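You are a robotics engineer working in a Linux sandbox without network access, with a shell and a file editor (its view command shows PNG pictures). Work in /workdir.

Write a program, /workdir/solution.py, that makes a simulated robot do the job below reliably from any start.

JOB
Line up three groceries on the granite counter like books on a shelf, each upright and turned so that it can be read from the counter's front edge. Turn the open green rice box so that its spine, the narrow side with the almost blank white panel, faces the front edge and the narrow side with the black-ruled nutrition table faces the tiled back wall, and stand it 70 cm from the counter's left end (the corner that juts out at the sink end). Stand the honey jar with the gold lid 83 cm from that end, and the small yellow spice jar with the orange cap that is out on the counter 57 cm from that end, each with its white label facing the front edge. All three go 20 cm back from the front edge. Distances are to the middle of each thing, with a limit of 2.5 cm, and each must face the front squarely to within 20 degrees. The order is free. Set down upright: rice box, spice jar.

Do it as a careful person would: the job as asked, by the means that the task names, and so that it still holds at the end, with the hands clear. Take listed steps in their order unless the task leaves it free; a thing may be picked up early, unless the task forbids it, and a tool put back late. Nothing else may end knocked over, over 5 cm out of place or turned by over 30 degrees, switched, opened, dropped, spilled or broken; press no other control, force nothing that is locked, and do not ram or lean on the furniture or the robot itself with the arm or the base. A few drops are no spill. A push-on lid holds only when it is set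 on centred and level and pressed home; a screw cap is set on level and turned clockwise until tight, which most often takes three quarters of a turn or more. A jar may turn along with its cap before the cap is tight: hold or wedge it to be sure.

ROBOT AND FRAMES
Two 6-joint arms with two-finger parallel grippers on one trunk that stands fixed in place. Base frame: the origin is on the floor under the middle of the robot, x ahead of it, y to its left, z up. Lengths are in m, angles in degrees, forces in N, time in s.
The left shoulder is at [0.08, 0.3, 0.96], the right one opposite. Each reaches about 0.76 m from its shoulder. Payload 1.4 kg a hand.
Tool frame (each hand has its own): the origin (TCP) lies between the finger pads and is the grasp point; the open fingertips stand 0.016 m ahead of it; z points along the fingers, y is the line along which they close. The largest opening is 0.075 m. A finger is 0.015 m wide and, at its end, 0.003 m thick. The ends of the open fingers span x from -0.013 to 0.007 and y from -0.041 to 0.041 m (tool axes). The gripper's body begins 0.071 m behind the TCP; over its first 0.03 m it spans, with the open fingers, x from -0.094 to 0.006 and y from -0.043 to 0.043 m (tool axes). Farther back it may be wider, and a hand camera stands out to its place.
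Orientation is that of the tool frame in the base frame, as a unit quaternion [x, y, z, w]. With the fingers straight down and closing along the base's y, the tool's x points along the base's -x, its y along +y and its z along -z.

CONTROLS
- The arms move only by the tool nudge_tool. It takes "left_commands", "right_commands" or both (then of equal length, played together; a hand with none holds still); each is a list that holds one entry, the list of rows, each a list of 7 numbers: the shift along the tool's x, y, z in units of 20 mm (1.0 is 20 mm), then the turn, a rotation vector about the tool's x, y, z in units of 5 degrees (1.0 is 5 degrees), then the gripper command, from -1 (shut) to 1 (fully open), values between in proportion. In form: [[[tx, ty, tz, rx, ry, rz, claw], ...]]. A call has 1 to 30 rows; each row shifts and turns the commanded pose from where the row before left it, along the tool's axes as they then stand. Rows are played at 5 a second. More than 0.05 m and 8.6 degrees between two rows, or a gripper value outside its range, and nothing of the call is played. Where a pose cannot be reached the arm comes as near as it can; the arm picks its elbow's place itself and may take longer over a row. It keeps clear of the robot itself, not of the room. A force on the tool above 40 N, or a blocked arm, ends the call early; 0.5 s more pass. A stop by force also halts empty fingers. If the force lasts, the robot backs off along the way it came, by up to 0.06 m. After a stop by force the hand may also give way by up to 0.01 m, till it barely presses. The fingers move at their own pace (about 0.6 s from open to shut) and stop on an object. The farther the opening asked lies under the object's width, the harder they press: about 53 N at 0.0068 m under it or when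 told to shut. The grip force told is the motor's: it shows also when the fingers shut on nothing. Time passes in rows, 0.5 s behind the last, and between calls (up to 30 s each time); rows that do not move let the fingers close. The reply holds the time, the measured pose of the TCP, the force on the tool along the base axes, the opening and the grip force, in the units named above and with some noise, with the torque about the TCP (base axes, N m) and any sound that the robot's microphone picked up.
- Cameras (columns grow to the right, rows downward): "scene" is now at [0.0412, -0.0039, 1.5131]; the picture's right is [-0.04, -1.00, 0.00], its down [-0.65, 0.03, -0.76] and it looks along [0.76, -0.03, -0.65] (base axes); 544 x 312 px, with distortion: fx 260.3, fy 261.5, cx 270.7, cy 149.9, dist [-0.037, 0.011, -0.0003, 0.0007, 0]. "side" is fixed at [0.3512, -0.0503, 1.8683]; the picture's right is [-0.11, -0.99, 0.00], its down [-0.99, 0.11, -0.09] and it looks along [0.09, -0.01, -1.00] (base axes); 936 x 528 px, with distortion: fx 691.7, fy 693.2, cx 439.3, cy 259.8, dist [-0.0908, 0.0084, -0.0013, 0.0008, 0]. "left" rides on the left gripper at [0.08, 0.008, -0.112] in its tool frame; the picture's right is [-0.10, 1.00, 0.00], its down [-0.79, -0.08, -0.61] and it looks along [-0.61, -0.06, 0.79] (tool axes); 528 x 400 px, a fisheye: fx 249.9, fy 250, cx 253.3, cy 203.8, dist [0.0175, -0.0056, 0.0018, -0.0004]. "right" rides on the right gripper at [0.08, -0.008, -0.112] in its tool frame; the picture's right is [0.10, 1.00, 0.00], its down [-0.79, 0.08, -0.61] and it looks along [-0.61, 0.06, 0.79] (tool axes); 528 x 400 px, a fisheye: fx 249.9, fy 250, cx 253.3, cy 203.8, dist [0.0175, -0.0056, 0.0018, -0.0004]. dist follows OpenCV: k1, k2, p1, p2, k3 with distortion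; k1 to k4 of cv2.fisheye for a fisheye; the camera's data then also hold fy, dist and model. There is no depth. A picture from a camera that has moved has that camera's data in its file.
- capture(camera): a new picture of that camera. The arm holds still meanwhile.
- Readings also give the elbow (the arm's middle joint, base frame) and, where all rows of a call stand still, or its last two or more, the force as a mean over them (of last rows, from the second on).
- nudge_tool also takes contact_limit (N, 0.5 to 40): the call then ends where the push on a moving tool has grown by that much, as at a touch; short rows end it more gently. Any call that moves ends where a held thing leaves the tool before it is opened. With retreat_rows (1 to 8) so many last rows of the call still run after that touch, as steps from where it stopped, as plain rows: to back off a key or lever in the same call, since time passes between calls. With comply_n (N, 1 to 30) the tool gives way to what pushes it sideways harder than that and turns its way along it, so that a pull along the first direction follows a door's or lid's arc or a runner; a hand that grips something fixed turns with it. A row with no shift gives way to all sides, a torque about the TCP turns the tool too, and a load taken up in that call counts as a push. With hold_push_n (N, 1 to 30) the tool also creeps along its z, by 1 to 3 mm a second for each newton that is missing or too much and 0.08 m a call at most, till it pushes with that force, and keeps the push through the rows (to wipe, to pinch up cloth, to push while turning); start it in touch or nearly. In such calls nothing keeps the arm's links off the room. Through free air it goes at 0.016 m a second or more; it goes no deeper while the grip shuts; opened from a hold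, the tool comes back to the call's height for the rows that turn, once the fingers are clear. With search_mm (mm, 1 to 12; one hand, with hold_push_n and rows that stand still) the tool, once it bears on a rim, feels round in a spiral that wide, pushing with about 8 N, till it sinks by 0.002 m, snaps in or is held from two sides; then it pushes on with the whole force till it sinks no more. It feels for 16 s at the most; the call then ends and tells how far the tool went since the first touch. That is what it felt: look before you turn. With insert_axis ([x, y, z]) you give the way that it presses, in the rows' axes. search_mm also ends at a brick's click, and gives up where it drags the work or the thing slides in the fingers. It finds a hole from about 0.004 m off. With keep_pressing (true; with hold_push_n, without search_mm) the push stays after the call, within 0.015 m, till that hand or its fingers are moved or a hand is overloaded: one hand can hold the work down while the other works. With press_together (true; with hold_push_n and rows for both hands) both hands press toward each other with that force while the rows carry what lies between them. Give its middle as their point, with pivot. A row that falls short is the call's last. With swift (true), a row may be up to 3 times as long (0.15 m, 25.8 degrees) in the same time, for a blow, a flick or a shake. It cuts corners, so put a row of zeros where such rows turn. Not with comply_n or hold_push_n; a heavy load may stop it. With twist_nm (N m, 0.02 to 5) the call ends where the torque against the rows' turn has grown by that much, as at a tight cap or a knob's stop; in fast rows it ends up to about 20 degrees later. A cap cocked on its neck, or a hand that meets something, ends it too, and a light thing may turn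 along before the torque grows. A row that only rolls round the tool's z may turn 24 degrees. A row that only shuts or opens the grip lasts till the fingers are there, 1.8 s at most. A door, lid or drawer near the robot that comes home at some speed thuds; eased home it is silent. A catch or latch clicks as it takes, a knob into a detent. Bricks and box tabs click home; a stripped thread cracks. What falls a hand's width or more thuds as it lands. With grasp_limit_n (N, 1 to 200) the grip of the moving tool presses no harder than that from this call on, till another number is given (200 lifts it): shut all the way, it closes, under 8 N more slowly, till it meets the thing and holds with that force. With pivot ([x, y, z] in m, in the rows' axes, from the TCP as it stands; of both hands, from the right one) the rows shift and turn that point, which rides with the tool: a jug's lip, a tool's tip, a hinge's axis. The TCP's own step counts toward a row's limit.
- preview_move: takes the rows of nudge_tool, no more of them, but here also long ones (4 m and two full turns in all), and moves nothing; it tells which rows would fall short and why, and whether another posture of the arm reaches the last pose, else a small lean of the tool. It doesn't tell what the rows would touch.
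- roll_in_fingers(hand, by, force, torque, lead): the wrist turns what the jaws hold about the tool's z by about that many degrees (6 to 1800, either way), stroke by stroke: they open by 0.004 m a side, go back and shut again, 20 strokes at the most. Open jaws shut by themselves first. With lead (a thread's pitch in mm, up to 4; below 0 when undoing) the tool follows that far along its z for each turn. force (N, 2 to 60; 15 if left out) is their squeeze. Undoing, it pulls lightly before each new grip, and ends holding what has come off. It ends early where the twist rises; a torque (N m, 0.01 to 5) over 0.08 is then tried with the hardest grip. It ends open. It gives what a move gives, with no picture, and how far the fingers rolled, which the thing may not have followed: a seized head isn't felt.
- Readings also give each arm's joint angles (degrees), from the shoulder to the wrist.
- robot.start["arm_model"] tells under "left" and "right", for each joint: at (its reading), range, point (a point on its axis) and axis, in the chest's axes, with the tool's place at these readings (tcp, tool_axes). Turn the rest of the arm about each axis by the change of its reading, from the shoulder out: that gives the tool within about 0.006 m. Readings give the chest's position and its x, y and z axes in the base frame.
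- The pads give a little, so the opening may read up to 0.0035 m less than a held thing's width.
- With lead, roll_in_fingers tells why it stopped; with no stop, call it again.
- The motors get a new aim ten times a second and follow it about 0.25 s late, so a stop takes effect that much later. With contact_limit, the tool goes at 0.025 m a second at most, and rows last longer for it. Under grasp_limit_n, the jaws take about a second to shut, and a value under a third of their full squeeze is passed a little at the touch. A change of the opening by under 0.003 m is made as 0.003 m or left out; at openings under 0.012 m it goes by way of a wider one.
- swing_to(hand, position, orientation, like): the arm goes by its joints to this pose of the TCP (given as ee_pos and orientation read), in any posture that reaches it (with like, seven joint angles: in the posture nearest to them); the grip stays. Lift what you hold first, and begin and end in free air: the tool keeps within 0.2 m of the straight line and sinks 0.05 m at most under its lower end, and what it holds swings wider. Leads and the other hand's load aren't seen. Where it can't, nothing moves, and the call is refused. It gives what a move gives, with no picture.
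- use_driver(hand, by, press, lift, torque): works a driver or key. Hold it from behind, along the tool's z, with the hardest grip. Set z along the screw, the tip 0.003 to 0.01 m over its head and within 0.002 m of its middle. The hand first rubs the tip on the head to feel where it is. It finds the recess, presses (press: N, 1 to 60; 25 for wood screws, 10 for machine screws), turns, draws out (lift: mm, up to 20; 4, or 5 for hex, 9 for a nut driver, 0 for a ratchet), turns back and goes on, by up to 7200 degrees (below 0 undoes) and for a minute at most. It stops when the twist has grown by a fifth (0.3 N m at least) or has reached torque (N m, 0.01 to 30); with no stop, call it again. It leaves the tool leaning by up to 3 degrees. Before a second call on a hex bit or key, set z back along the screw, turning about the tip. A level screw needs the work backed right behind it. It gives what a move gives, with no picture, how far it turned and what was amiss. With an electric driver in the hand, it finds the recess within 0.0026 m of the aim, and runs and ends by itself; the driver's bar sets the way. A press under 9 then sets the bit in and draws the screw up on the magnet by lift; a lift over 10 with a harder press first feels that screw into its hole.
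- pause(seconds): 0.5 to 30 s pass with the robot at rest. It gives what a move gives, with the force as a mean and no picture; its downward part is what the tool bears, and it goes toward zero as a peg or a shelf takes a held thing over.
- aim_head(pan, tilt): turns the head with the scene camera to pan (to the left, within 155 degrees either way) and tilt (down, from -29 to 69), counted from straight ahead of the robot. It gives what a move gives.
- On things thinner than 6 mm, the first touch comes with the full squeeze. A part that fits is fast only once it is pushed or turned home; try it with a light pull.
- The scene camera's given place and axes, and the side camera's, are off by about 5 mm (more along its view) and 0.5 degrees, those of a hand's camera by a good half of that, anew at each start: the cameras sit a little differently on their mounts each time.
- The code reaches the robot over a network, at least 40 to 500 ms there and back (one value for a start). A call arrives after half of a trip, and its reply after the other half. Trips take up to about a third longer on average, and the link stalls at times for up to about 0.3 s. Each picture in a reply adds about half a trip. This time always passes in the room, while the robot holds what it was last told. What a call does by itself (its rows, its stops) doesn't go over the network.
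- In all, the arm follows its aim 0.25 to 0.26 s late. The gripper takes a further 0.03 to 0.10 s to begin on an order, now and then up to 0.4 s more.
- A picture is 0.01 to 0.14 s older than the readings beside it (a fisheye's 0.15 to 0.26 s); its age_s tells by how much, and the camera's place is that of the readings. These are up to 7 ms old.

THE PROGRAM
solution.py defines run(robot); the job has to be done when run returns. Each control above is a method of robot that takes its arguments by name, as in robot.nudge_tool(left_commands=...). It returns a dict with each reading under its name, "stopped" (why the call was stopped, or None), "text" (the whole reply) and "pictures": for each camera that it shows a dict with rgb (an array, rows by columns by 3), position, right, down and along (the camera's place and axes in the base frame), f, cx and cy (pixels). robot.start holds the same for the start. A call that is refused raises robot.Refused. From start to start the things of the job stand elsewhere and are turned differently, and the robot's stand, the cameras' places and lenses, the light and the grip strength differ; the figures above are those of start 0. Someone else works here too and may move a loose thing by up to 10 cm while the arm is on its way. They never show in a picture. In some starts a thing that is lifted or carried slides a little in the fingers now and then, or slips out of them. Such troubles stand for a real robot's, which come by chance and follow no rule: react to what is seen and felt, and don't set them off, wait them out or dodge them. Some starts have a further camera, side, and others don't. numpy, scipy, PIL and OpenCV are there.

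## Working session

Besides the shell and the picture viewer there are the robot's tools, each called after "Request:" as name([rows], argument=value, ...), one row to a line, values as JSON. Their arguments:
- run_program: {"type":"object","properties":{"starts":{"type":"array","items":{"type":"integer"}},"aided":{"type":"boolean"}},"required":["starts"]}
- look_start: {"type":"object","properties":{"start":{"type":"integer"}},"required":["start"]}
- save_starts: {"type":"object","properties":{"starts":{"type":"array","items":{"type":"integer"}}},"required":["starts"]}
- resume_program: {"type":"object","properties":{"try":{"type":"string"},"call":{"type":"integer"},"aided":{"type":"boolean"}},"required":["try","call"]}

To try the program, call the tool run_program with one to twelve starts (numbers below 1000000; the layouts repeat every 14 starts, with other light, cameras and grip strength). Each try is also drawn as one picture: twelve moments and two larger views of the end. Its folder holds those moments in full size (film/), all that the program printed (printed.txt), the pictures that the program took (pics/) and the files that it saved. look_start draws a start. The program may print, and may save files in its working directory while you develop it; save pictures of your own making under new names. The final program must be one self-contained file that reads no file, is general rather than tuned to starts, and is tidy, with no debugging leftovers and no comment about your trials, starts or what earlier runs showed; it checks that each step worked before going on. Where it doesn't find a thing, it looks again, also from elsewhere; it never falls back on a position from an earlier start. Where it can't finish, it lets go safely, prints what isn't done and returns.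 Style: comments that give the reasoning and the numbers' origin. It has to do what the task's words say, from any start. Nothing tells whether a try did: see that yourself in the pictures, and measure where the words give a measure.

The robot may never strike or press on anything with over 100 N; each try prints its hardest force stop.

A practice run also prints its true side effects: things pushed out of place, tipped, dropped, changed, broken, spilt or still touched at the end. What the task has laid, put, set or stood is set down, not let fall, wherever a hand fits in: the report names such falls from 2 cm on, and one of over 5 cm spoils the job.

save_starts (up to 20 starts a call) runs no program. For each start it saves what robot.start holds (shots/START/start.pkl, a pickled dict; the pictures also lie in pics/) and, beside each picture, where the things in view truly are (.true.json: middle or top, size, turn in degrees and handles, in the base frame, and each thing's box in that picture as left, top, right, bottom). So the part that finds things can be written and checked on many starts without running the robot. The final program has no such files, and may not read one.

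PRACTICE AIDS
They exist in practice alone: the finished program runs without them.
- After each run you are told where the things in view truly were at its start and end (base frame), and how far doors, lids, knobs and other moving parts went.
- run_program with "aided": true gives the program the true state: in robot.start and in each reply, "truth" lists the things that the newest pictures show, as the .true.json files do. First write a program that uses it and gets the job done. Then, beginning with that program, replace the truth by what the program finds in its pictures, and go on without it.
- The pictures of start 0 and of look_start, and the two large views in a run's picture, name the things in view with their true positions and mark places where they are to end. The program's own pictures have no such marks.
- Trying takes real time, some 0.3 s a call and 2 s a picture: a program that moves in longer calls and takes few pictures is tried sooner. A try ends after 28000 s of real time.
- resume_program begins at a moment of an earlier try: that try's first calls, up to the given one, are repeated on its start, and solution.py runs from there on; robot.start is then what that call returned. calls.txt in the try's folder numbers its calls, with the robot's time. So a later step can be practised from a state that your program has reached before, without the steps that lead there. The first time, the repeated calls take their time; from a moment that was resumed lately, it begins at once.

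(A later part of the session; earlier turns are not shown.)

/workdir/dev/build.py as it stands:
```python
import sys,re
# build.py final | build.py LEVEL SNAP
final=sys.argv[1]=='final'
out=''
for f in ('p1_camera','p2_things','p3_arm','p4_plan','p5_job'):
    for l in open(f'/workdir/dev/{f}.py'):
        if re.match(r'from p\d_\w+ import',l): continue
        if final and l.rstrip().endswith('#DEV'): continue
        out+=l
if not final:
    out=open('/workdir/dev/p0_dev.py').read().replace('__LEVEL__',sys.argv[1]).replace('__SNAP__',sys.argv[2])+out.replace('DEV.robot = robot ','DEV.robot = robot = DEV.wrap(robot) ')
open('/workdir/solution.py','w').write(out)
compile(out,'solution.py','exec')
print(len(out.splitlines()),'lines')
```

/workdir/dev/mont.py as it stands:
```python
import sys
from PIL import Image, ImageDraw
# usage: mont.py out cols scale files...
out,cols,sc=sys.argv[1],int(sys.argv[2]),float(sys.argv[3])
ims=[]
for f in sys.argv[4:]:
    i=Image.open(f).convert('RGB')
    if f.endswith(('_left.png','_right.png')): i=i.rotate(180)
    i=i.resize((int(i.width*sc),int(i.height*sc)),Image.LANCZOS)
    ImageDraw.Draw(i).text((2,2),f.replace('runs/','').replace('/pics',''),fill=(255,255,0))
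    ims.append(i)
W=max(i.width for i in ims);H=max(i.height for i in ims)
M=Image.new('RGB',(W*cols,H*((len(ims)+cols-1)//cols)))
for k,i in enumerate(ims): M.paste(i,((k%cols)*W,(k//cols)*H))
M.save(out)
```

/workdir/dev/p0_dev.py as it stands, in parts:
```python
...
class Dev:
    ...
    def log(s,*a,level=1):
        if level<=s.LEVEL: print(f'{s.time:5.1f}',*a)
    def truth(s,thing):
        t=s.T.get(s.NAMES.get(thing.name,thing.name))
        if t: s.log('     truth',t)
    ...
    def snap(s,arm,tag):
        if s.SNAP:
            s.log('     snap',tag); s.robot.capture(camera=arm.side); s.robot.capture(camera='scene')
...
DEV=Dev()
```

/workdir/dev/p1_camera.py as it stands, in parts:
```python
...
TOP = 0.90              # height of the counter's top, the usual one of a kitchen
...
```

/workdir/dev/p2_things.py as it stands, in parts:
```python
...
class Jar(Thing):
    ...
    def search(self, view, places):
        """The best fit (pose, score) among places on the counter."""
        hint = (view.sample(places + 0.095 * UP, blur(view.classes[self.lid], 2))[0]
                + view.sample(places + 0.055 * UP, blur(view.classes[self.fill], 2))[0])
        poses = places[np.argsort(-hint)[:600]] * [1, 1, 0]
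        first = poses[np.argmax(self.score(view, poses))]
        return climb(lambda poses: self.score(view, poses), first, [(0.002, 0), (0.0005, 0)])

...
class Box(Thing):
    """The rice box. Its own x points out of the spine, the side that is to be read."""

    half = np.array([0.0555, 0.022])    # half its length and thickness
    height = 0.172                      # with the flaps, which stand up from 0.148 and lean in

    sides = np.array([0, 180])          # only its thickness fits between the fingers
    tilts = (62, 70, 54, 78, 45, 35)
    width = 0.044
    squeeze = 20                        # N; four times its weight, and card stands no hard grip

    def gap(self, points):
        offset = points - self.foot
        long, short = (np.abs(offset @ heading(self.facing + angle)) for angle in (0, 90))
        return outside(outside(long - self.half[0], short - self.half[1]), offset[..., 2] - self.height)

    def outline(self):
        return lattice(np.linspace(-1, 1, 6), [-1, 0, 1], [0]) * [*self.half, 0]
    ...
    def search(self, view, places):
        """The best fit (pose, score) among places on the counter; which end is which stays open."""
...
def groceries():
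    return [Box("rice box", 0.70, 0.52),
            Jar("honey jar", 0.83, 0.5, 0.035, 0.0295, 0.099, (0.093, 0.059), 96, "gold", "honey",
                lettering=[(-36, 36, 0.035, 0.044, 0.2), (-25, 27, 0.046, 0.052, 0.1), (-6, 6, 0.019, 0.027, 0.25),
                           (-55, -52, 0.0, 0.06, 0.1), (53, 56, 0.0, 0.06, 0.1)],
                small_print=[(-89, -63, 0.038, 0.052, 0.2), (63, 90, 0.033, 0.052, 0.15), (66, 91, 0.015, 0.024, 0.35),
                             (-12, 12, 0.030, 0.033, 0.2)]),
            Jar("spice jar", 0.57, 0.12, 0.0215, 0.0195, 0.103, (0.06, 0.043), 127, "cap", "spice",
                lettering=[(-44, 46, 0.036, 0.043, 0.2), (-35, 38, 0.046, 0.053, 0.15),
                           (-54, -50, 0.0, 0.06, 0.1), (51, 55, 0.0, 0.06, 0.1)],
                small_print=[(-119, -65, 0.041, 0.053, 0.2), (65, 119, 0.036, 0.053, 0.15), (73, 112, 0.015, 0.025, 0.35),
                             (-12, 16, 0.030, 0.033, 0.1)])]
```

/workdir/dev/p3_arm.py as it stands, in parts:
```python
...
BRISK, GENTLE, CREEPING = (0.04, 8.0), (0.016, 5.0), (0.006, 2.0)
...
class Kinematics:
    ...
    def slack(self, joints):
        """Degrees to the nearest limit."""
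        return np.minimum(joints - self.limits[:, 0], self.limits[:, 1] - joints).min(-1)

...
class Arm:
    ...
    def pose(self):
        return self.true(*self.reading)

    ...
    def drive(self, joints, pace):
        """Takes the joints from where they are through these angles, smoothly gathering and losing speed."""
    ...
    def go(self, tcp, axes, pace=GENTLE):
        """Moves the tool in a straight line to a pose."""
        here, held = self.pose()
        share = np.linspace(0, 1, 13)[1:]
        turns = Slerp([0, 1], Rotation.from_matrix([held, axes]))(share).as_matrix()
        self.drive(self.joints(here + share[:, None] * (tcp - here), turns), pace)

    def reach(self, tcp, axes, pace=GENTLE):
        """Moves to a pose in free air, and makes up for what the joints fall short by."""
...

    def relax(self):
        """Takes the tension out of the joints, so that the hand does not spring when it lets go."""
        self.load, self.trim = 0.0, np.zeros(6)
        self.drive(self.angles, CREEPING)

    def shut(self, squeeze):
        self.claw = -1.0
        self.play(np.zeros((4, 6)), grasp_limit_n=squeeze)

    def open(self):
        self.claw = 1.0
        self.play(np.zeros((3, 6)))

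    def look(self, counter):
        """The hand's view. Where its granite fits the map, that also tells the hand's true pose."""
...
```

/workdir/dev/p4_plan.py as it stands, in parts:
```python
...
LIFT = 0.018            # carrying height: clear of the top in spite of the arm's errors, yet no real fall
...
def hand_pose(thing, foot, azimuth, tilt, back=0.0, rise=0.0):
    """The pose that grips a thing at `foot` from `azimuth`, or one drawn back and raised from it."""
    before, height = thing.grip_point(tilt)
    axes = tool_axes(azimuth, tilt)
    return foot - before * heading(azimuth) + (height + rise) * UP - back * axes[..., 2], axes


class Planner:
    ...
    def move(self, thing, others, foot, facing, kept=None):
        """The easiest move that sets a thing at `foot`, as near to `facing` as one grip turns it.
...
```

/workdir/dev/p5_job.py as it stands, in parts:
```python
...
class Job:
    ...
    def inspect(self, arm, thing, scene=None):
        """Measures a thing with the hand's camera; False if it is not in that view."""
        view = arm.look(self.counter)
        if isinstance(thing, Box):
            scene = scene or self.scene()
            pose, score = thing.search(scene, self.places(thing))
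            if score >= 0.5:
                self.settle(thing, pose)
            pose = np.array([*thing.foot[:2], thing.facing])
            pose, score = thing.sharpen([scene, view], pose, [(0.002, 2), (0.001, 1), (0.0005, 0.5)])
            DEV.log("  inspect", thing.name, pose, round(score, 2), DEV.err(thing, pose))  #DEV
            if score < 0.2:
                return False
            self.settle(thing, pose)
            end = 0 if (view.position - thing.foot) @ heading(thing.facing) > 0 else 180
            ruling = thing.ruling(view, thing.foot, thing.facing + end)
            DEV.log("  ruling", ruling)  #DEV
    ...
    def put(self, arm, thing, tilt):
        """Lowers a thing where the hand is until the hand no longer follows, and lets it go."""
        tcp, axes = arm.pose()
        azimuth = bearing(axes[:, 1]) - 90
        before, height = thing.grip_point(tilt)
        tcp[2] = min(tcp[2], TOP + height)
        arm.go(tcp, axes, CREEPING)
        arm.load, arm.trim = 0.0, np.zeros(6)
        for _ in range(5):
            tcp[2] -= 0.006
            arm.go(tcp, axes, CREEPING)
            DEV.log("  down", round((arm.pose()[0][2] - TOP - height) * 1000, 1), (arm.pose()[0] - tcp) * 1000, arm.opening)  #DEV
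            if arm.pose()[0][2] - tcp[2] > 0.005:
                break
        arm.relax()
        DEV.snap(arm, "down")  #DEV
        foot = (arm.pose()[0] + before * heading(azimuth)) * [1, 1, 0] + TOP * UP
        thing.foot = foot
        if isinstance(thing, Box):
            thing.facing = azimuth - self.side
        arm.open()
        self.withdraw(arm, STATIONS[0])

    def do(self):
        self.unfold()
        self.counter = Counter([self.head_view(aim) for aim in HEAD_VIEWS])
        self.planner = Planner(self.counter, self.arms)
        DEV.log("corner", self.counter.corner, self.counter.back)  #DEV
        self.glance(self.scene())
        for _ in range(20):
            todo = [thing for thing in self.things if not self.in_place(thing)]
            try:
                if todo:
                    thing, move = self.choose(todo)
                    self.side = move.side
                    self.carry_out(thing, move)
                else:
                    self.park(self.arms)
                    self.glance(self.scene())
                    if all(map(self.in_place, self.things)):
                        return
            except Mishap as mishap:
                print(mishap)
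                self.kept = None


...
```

```bash
cd /workdir; cat runs/008_start0/printed.txt | grep -v glance | cut -c1-200 | head -150
```

```text
 12.8 corner [0.349 0.648 0.9  ] -0.006097279697096452
 12.8 rice box left az -88 -> 0 tilt 62 to [ 0.549 -0.046] 180 via [ 0.524 -0.062  0.5  ]
 29.9   transit 58 ease 0.024 0.058
 40.0   located (160, 191) shift [ 0.382  8.615 -2.833] change [ 0.382  8.615 -2.833] twist [ 1.119 -0.103 -0.212]
 40.0   inspect rice box [ 0.5   -0.079 89.   ] 0.49 err -2.5 2.5 -1
 40.0   ruling 0.007007996
 40.0 rice box left az -91 -> 0 tilt 62 to [ 0.549 -0.046] 180 via [ 0.524 -0.062  0.5  ]
 43.1    reach [-1.62  -0.313 -3.788] [ 0.177  0.649 -0.171] dq [ 0.066  0.12   0.461  0.096 -0.168 -0.023] trim [0. 0. 0. 0. 0. 0.]
 44.4    reach [ 1.38  -1.113  8.812] [-0.606 -1.052 -0.201] dq [ 0.008  0.024 -1.585  0.454 -0.177 -0.132] trim [ 0.   0.1  0.2  0.  -0.1 -0. ]
 45.7    reach [ 1.48  -0.613  0.512] [-0.126 -0.338  0.223] dq [ 0.022 -0.091  0.213 -0.722  0.183  0.301] trim [ 0.   0.1 -0.6  0.3 -0.2 -0.1]
 46.9   located (148, 186) shift [ 1.534  7.916 -5.062] change [ 1.152 -0.699 -2.229] twist [ 1.252  0.065 -0.239]
 46.9   inspect rice box [ 0.5   -0.079 88.5  ] 0.47 err -2.5 2.5 -2
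 46.9   ruling 0.0069265137
 49.9    reach [ 1.225 -0.129 -4.138] [0.222 0.207 0.172] dq [-0.014  0.342  0.201 -0.317  0.171  0.084] trim [ 0.   0.1 -0.6  0.3 -0.2 -0.1]
 51.4    reach [-0.875  0.371 -2.038] [ 0.084  0.267 -0.048] dq [-0.008 -0.137  0.614 -0.195 -0.083 -0.012] trim [ 0.   0.2 -0.5  0.1 -0.1 -0. ]
 54.8   shut 0.0473 16.1 [ 1.575 -0.871 -0.862]
 58.9      (moved long grain rice box [-0.002  0.002  0.012] -1.0 )
 58.9    reach [-0.175 -0.829  4.062] [-0.259 -0.341  0.028] dq [ 0.082 -0.157 -0.427 -0.004  0.035  0.208] trim [ 0.   0.2 -0.5  0.1 -0.1 -0. ]
 60.6      (moved long grain rice box [ 0.001 -0.002  0.007] 1.0 )
 60.6    reach [-0.275  0.871 -2.538] [ 0.043  0.366 -0.201] dq [-0.128  0.146  0.21   0.174 -0.331 -0.245] trim [ 0.1  0.2 -0.7  0.1 -0.1  0.1]
 65.0      (moved long grain rice box [ 0.018  0.017 -0.012] 44.0 )
 68.7      (moved long grain rice box [0.022 0.012 0.008] 45.0 )
 69.9   located (60, 71) shift [-3.822  5.568 -8.713] change [-5.355 -2.348 -3.651] twist [ 2.128  0.528 -0.97 ]
 69.9      truth {'name': 'long grain rice box', 'centre': [0.541, -0.052, 1.0], 'size': [0.115, 0.048, 0.17], 'yaw': -1.0, 'tilt': 2, 'foot_top_z': [0.913, 1.087]}
 72.1      (moved long grain rice box [ 0.005 -0.001 -0.004] 1.0 )
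 72.1    reach [ 1.445  1.421 -3.687] [ 0.369 -0.026  0.59 ] dq [-0.063  0.391  0.108 -0.16   0.58   0.131] trim [ 0.1  0.2 -0.7  0.1 -0.1  0.1]
 73.6    reach [ 1.345  2.021 -3.087] [0.449 0.138 0.239] dq [-0.183  0.204  0.208 -0.098  0.165 -0.173] trim [ 0.   0.4 -0.6  0.   0.2  0.1]
 75.1    reach [ 0.145  0.221 -0.487] [ 0.053 -0.012  0.002] dq [-0.019 -0.021  0.153 -0.139  0.014 -0.059] trim [-0.1  0.5 -0.5 -0.   0.3  0. ]
 77.2      (moved long grain rice box [ 0.002 -0.001 -0.007] 0.0 )
 80.5   down 0.1 [ 1.5   -1.9    6.087] 0.0471
 87.2   located (154, 167) shift [-2.761  5.266 -7.16 ] change [ 1.06  -0.303  1.553] twist [ 2.227  0.389 -0.671]
 87.2   inspect rice box [   0.545   -0.059 -188.008] 0.3 err -4.7 -5.4 -8
 87.2   ruling 0.005717489
 87.2 rice box right az -8 -> 0 tilt 62 to [ 0.549 -0.046] 180 via [ 0.547 -0.052  0.5  ]
 87.2   transit 52 ease 0.024 0.063
 98.8   transit 44 ease 0.024 0.07
109.2   located (196, 214) shift [-3.981  0.35  -3.952] change [-3.981  0.35  -3.952] twist [2.078 1.215 0.23 ]
109.2   inspect rice box [   0.546   -0.062 -190.508] 0.26 err -4.2 -7.9 -11
109.2   ruling 0.005180939
109.2 rice box right az -11 -> 0 tilt 62 to [ 0.549 -0.046] 180 via [ 0.547 -0.054  0.5  ]
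112.0    reach [ 0.152  1.628 -0.869] [-0.012  0.079  0.067] dq [ 0.132  0.306 -0.289  0.131  0.025  0.109] trim [0. 0. 0. 0. 0. 0.]
113.2   located (110, 124) shift [-5.044  2.927 -3.893] change [-1.063  2.577  0.059] twist [2.099 0.924 0.563]
113.2   inspect rice box [   0.547   -0.057 -186.008] 0.32 err -3.2 -3.4 -6
113.2   ruling 0.0031395406
116.2    reach [-0.806 -0.1   -3.507] [-0.438  0.446  0.149] dq [ 0.047  0.203  0.183  0.152 -0.018 -0.141] trim [0. 0. 0. 0. 0. 0.]
117.8    reach [ 0.694 -1.     1.393] [ 0.059 -0.242 -0.084] dq [-0.118 -0.152  0.094 -0.259  0.021 -0.136] trim [ 0.   0.1  0.1  0.1 -0.  -0.1]
121.3   shut 0.0483 15.8 [-0.594  5.9   -2.793]
126.0      (moved long grain rice box [-0.002 -0.008  0.014] -1.0 )
126.0    reach [1.394 1.2   3.893] [ 0.811 -0.943 -0.298] dq [ 0.049 -0.259  0.156 -0.962  0.197  0.303] trim [ 0.   0.1  0.1  0.1 -0.  -0.1]
127.8    reach [0.594 0.3   3.293] [ 0.146 -0.503 -0.029] dq [ 0.036 -0.181 -0.107 -0.302  0.144 -0.16 ] trim [ 0.  -0.   0.2 -0.4  0.1  0.1]
129.4      (moved long grain rice box [0.003 0.    0.002] 1.0 )
129.4    reach [-1.306 -0.3    1.493] [ 0.129  0.012 -0.179] dq [ 0.078 -0.244 -0.032  0.386  0.146  0.3  ] trim [ 0.1 -0.1  0.1 -0.6  0.2  0. ]
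130.8      (moved long grain rice box [-0.001  0.013 -0.005] 6.0 )
132.0   located (107, 119) shift [-6.006  2.149 -6.487] change [-0.962 -0.779 -2.594] twist [2.098 1.616 0.891]
132.0      truth {'name': 'long grain rice box', 'centre': [0.551, -0.049, 0.996], 'size': [0.115, 0.048, 0.17], 'yaw': 4.0, 'tilt': 2, 'foot_top_z': [0.909, 1.083]}
134.2      (moved long grain rice box [ 0.001 -0.001 -0.006] -1.0 )
134.2    reach [ 1.83  -0.959  6.487] [ 0.518 -0.68  -0.149] dq [-0.218 -0.348 -0.422 -0.129 -0.092 -0.07 ] trim [ 0.1 -0.1  0.1 -0.6  0.2  0. ]
137.0      (moved long grain rice box [0.003 0.002 0.007] 0.0 )
137.0    reach [-2.07  -0.559 -0.213] [-0.155 -0.017 -0.128] dq [ 0.166 -0.368  0.555 -0.084  0.323  0.053] trim [-0.  -0.3 -0.1 -0.6  0.1 -0. ]
139.5      (moved long grain rice box [ 0.001  0.    -0.007] 0.0 )
143.5      (moved long grain rice box [-0.002  0.    -0.005] -1.0 )
143.5   down -5.4 [-1.8    0.6    0.613] 0.0477
145.5   down -6.0 [-0.4    1.     6.013] 0.0475
152.5   located (192, 215) shift [-4.297  0.019 -4.268] change [ 1.709 -2.129  2.219] twist [2.006 1.357 0.508]
152.5   inspect rice box [   0.549   -0.04  -171.878] 0.28 err -5.9 7.4 6
152.5   ruling 0.00747843
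152.5 honey jar right az -21 -> 45 tilt 50 to [ 0.549 -0.176] 180 via [ 0.532 -0.191  0.5  ]
152.5   transit 65 ease 0.03 0.07
160.8   located (282, 325) shift [-5.036  3.706 -1.286] change [-0.738  3.687  2.983] twist [ 2.736  0.629 -0.039]
160.8   inspect honey jar [ 0.513 -0.208] 104.0 0.79 err 0.0 -0.0 -3 0.264
160.8 honey jar right az -26 -> 50 tilt 50 to [ 0.549 -0.176] 180 via [ 0.531 -0.192  0.5  ]
163.3    reach [-1.     0.018 -1.003] [-0.118  0.261  0.162] dq [ 0.04  -0.04   0.162  0.105 -0.066 -0.108] trim [0. 0. 0. 0. 0. 0.]
164.5   located (257, 296) shift [-4.607  4.399 -0.978] change [0.428 0.693 0.308] twist [ 2.867  0.475 -0.057]
164.5   inspect honey jar [ 0.514 -0.208] 105.0 0.75 err 0.5 -0.0 -2 0.212
166.7    reach [2.012 1.792 1.778] [ 0.282 -0.232  0.095] dq [ 0.059  0.266 -0.678  0.159 -0.173  0.099] trim [0. 0. 0. 0. 0. 0.]
168.2    reach [-0.088 -1.908 -0.822] [-0.316 -0.03  -0.215] dq [-0.111 -0.041  0.32  -0.293  0.303 -0.146] trim [ 0.   0.1 -0.3  0.1 -0.1  0. ]
170.7   shut 0.0576 32.1 [1.688 2.808 1.022]
174.2      (moved honey jar [-0.002 -0.003  0.011] 0.0 )
174.2    reach [-0.688  0.292  3.678] [ 0.17  -0.466 -0.06 ] dq [ 0.082 -0.496  0.02   0.041  0.078  0.109] trim [ 0.   0.1 -0.3  0.1 -0.1  0. ]
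175.7    reach [-0.488 -1.108  1.778] [ 0.091 -0.339 -0.115] dq [-0.097 -0.441  0.341 -0.272  0.026 -0.028] trim [ 0.1 -0.1 -0.3  0.1 -0.   0.1]
181.0      (moved honey jar [0.033 0.023 0.01 ] 75.0 )
182.2   located (187, 202) shift [-9.254 -2.176  0.875] change [-4.647 -6.575  1.853] twist [ 2.522  2.622 -0.457]
182.2      truth {'name': 'honey jar', 'centre': [0.544, -0.188, 0.971], 'size': [0.07, 0.07, 0.096], 'yaw': -88.0, 'tilt': 1, 'foot_top_z': [0.923, 1.02]}
184.8      (moved honey jar [ 0.007  0.005 -0.015] 1.0 )
184.8    reach [-0.737 -1.736 -0.775] [-0.087  0.28   0.   ] dq [-0.195  0.022 -0.034  0.394 -0.083 -0.191] trim [ 0.1 -0.1 -0.3  0.1 -0.   0.1]
186.3      (moved honey jar [ 0.002  0.001 -0.007] 0.0 )
189.2   down -0.1 [1.9   0.7   5.875] 0.0576
196.1   located (204, 211) shift [-9.077 -2.109  2.171] change [0.178 0.067 1.296] twist [ 2.771  2.337 -0.463]
196.1   inspect honey jar [ 0.553 -0.178] 186.0 0.75 err -0.9 4.3 4 0.257
196.1 spice jar left az 21 -> -65 tilt 50 to [0.549 0.084] 180 via [0.536 0.157 0.5  ]
196.1   transit 6 ease 0.059 0.071
203.2   transit 46 ease 0.043 0.069
211.8   located (581, 600) shift [-5.142  1.569 -2.885] change [-2.38  -3.697  4.275] twist [ 0.932  0.975 -0.958]
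211.8   inspect spice jar [0.522 0.229] 261.0 0.83 err 1.1 1.0 -13 0.25
211.8 spice jar left az 16 -> -65 tilt 50 to [0.549 0.084] 180 via [0.536 0.157 0.5  ]
214.3    reach [ 0.139 -0.224 -1.503] [ 0.276 -0.011 -0.069] dq [ 0.117  0.128  0.231 -0.355  0.225 -0.17 ] trim [0. 0. 0. 0. 0. 0.]
215.6   located (510, 524) shift [-5.084  1.848 -2.74 ] change [0.058 0.279 0.146] twist [ 0.748  1.021 -0.886]
215.6   inspect spice jar [0.532 0.232] 261.0 0.77 err 10.6 4.5 -13 0.204
217.9    reach [ 2.235  1.143 -0.56 ] [ 0.121 -0.256 -0.175] dq [-0.214  0.255  0.001 -0.643 -0.148 -0.435] trim [0. 0. 0. 0. 0. 0.]
221.1   shut 0.0397 31.6 [ 0.765 -0.543  1.66 ]
223.4      (moved spice jar [-0.003  0.001  0.011] 0.0 )
223.4    reach [1.535 0.843 4.84 ] [-0.089 -0.544  0.087] dq [-0.135 -0.239 -0.483  0.145  0.007 -0.075] trim [0. 0. 0. 0. 0. 0.]
224.9    reach [ 2.135 -0.957  2.54 ] [-0.235 -0.667 -0.119] dq [ 0.015 -0.066 -0.109 -0.543 -0.106 -0.034] trim [-0.1 -0.1 -0.2  0.1  0.  -0. ]
226.4      (moved spice jar [ 0.003 -0.002  0.003] 0.0 )
226.4    reach [-0.465  1.343 -0.16 ] [0.154 0.004 0.23 ] dq [-0.071 -0.085  0.147 -0.013  0.215  0.008] trim [-0.1 -0.2 -0.3 -0.2 -0.  -0.1]
231.9      (moved spice jar [ 0.032 -0.12  -0.015] -77.0 )
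233.1   located (278, 289) shift [-1.663  8.25  -3.628] change [ 3.42   6.402 -0.888] twist [ 0.98   0.505 -0.184]
233.1      truth {'name': 'spice jar', 'centre': [0.553, 0.106, 0.951], 'size': [0.043, 0.043, 0.1], 'yaw': -74.0, 'tilt': 6, 'foot_top_z': [0.898, 1.004]}
236.3      (moved spice jar [ 0.001 -0.005  0.   ] -1.0 )
236.3    reach [ -7.301  -1.162 -22.372] [ 1.134  3.416 -0.204] dq [0.387 1.531 0.921 1.131 0.184 0.021] trim [-0.1 -0.2 -0.3 -0.2 -0.  -0.1]
239.0    reach [ -7.701  -0.062 -21.472] [ 1.175  3.569 -0.085] dq [0.286 1.445 0.773 1.511 0.189 0.042] trim [ 0.1  0.6  0.2  0.4  0.  -0. ]
241.7    reach [ -8.401   2.138 -21.172] [1.359 3.751 0.048] dq [ 0.106  1.279  0.797  1.963  0.244 -0.098] trim [ 0.3  1.3  0.6  1.1  0.1 -0. ]
247.9      (moved spice jar [ 0.004 -0.009  0.   ] -2.0 )
252.8   down 30.6 [  6.8   -13.7    36.572] 0.0357
257.8      (moved spice jar [ 0.004  0.014 -0.001] -1.0 )
260.3      (moved spice jar [-0.003  0.002 -0.001] 0.0 )
the left hand does not get where it is sent
260.3 spice jar left az -4 -> -85 tilt 58 to [0.549 0.084] 180 via [0.556 0.075 0.5  ]
260.3   transit 36 ease 0.042 0.076
266.1   located (253, 274) shift [-3.406  6.328 -5.165] change [-1.743 -1.922 -1.537] twist [ 1.721  0.677 -0.638]
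266.1   inspect spice jar [0.568 0.109] 187.0 0.71 err 9.3 2.9 -4 0.244
266.1 spice jar left az -8 -> -15 tilt 58 to [0.549 0.084] 180 via [0.559 0.097 0.5  ]
266.1   transit 18 ease 0.043 0.064
271.2   located (265, 279) shift [-4.85   3.474 -4.771] change [-1.444 -2.854  0.393] twist [ 1.446  0.746 -0.762]
271.2   inspect spice jar [0.572 0.105] 177.0 0.77 err 12.8 -1.1 -14 0.242
271.2 spice jar left az -13 -> -10 tilt 58 to [0.549 0.084] 180 via [0.56  0.095 0.5  ]
273.8    reach [ 2.034  1.407 -0.632] [ 0.17  -0.126 -0.094] dq [-0.264  0.279 -0.147 -0.236 -0.192 -0.368] trim [0. 0. 0. 0. 0. 0.]
275.0   located (199, 210) shift [-5.029  4.007 -4.61 ] change [-0.179  0.533  0.161] twist [ 1.337  0.859 -0.74 ]
275.0   inspect spice jar [0.569 0.104] 188.0 0.73 err 9.8 -1.6 -3 0.185
277.1    reach [ 3.366  0.843 -1.19 ] [ 0.378 -0.252 -0.064] dq [-0.167  0.623 -0.501 -0.276  0.047 -0.504] trim [0. 0. 0. 0. 0. 0.]
278.4    reach [ 0.266 -0.257 -0.89 ] [-0.109  0.061  0.175] dq [ 0.028  0.147 -0.033 -0.067  0.104  0.216] trim [-0.1  0.3 -0.3 -0.1  0.  -0.3]
281.3   shut 0.0403 26.2 [1.834 0.657 2.19 ]
283.8      (moved spice jar [-0.001  0.     0.009] 0.0 )
283.8    reach [-0.134  1.843  5.81 ] [-0.409 -0.677  0.317] dq [-0.157 -0.807  0.356 -0.302  0.09   0.179] trim [-0.1  0.3 -0.3 -0.1  0.  -0.3]
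285.3    reach [-1.334 -0.557  3.91 ] [-0.149 -0.346 -0.087] dq [ 0.117 -0.591  0.21   0.005  0.034  0.013] trim [-0.2 -0.1 -0.1 -0.3  0.1 -0.2]
286.6    reach [0.066 1.143 1.71 ] [-0.173 -0.086  0.014] dq [-0.173 -0.239  0.041  0.052 -0.2    0.022] trim [-0.1 -0.4  0.  -0.3  0.1 -0.2]
287.9      (moved spice jar [-0.021 -0.02  -0.001] 3.0 )
289.1   located (166, 174) shift [-3.616  6.166 -6.377] change [ 1.413  2.159 -1.767] twist [ 1.563  0.928 -0.529]
289.1      truth {'name': 'spice jar', 'centre': [0.537, 0.086, 0.962], 'size': [0.043, 0.043, 0.1], 'yaw': -76.0, 'tilt': 1, 'foot_top_z': [0.911, 1.012]}
290.9      (moved spice jar [-0.001 -0.002 -0.005] 0.0 )
290.9    reach [0.852 0.322 0.377] [ 0.107 -0.182 -0.068] dq [-0.056  0.053 -0.041 -0.18  -0.001 -0.225] trim [-0.1 -0.4  0.  -0.3  0.1 -0.2]
292.5      (moved spice jar [-0.001  0.001 -0.007] 0.0 )
294.4   down 0.0 [-0.1   -0.4    6.023] 0.0403
300.9   located (313, 326) shift [-3.648  6.224 -5.447] change [-0.032  0.058  0.93 ] twist [ 1.626  0.704 -0.617]
300.9   inspect spice jar [0.549 0.082] 189.0 0.79 err 12.8 -1.6 -5 0.237
300.9   transit 46 ease 0.045 0.077
309.2 END 309.2
```

```bash
cd /workdir; P=runs/008_start0/pics; ls $P/*.png | xargs -n1 basename | tr '\n' ' '; awk '$4=="capture"{printf "%s:%s ",$1,$2}' runs/008_start0/calls.txt; ls runs/008_start0; L=($(ls $P/*left.png)); S=($(ls $P/*scene.png)); python3 dev/mont.py /tmp/m.png 3 1 ${L[4]} ${L[5]} ${L[6]} ${L[7]} ${L[-1]} ${S[-1]}
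```

```text
000_left.png 000_right.png 000_scene.png 000_side.png 008_scene.png 010_scene.png 012_scene.png 014_scene.png 016_scene.png 018_scene.png 020_scene.png 025_scene.png 027_left.png 033_left.png 034_scene.png 046_left.png 059_left.png 060_scene.png 069_scene.png 071_right.png 075_right.png 076_scene.png 087_right.png 099_right.png 100_scene.png 102_scene.png 104_right.png 107_right.png 117_right.png 126_right.png 130_scene.png 132_left.png 135_left.png 145_left.png 158_scene.png 160_left.png 162_scene.png 164_left.png 167_left.png 177_left.png 186_left.png 189_scene.png 6:14.3 8:16.2 10:18.0 12:20.5 14:22.6 16:24.4 18:28.2 22:38.1 24:40.2 29:47.1 30:47.7 39:70.1 49:87.5 50:88.0 56:107.4 58:109.4 61:113.5 62:114.0 71:132.2 81:152.7 82:153.3 84:159.0 86:161.1 89:164.8 97:182.4 105:196.3 108:209.9 110:212.0 113:215.8 121:233.3 132:264.3 134:266.4 136:269.4 138:271.4 141:275.2 150:289.3 158:301.1 161:309.4 calls.txt
film
film.png
pics
printed.txt
solution.py
views.pkl
```

View /tmp/m.png

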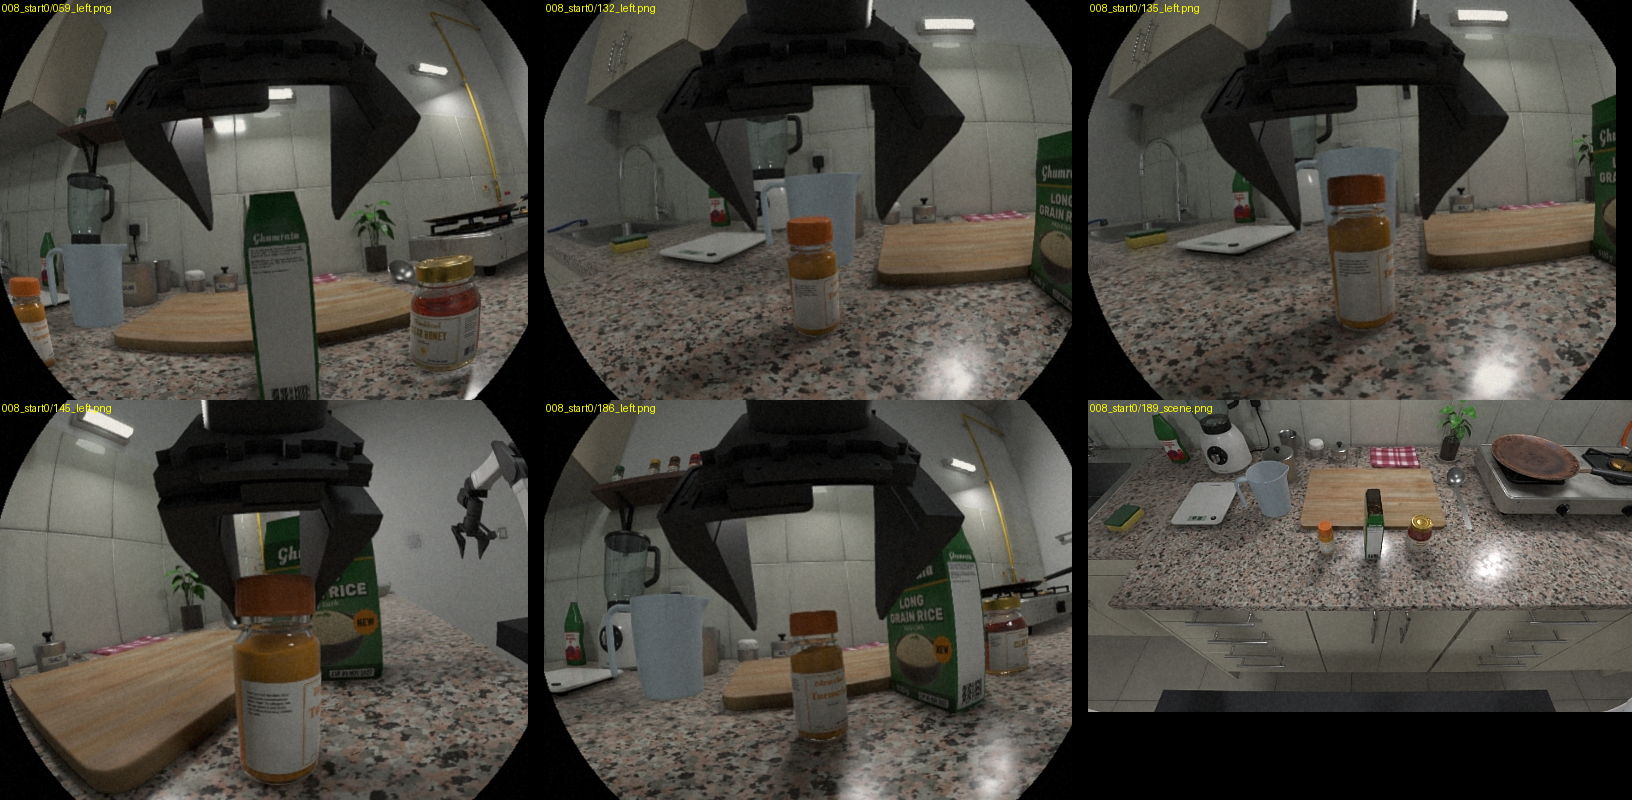

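```bash
cd /workdir; python3 - <<'E'
s=open('dev/p5_job.py').read()
a=s.index("        tcp[2] = min(tcp[2]"); b=s.index('        DEV.snap(arm, "down")')
s=s[:a]+'''        while tcp[2] > TOP + height and arm.pose()[0][2] - tcp[2] < 0.007:
            tcp[2] = max(TOP + height, tcp[2] - 0.01)
            arm.go(tcp, axes, CREEPING)
            DEV.log("  down", round((arm.pose()[0][2] - TOP - height) * 1000, 1), (arm.pose()[0] - tcp) * 1000, arm.opening)  #DEV
        for _ in range(4):
            last = arm.pose()[0]
            arm.bear(-0.25)
            DEV.log("  press", round((arm.pose()[0][2] - TOP - height) * 1000, 1), (arm.pose()[0] - last) * 1000, arm.opening)  #DEV
            if last[2] - arm.pose()[0][2] < 0.004:
                break
        arm.bear(0.0)
'''+s[b:]
s=s.replace('''        arm.look(self.counter)
        DEV.truth(thing)  #DEV
        arm.reach(*hand_pose(thing, move.foot, azimuths[0, -1], tilt, rise=LIFT / 2), CREEPING)
''','''        arm.look(self.counter)
        DEV.truth(thing)  #DEV
        DEV.log("  carried", (arm.pose()[0] - hand_pose(thing, move.foot, azimuths[0, -1], tilt, rise=LIFT)[0]) * 1000, arm.opening)  #DEV
        tcp, axes = hand_pose(thing, move.foot, azimuths[0, -1], tilt, rise=LIFT)
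        tcp[2] = max(tcp[2], arm.pose()[0][2])
        arm.reach(tcp, axes, CREEPING)
''')
s=s.replace("for _ in range(20):","for _ in range(14):")
open('dev/p5_job.py','w').write(s)
s=open('dev/p3_arm.py').read()
a=s.index("    def relax(self)"); b=s.index("    def shut(self")
s=s[:a]+'''    def bear(self, load):
        """Has the joints carry this load where they stand: below zero they press down, at zero they are slack."""
        self.load, self.trim = load, np.zeros(6)
        self.drive(self.angles, CREEPING)

'''+s[b:]
open('dev/p3_arm.py','w').write(s)
s=open('dev/p2_things.py').read()
s=s.replace("(0.093, 0.059)","(0.058, 0.07)").replace("    width = 0.044\n","    width = 0.048\n")
open('dev/p2_things.py','w').write(s)
E
python3 dev/build.py 2 0
cat > dev/summ.py <<'E'
import sys,re,glob
for f in sorted(glob.glob(f'/workdir/runs/{sys.argv[1]}*/printed.txt')):
    print('==',f)
    for l in open(f):
        if re.search(sys.argv[2],l): print(l.rstrip()[:170])
E
```

```text
1238 lines
```

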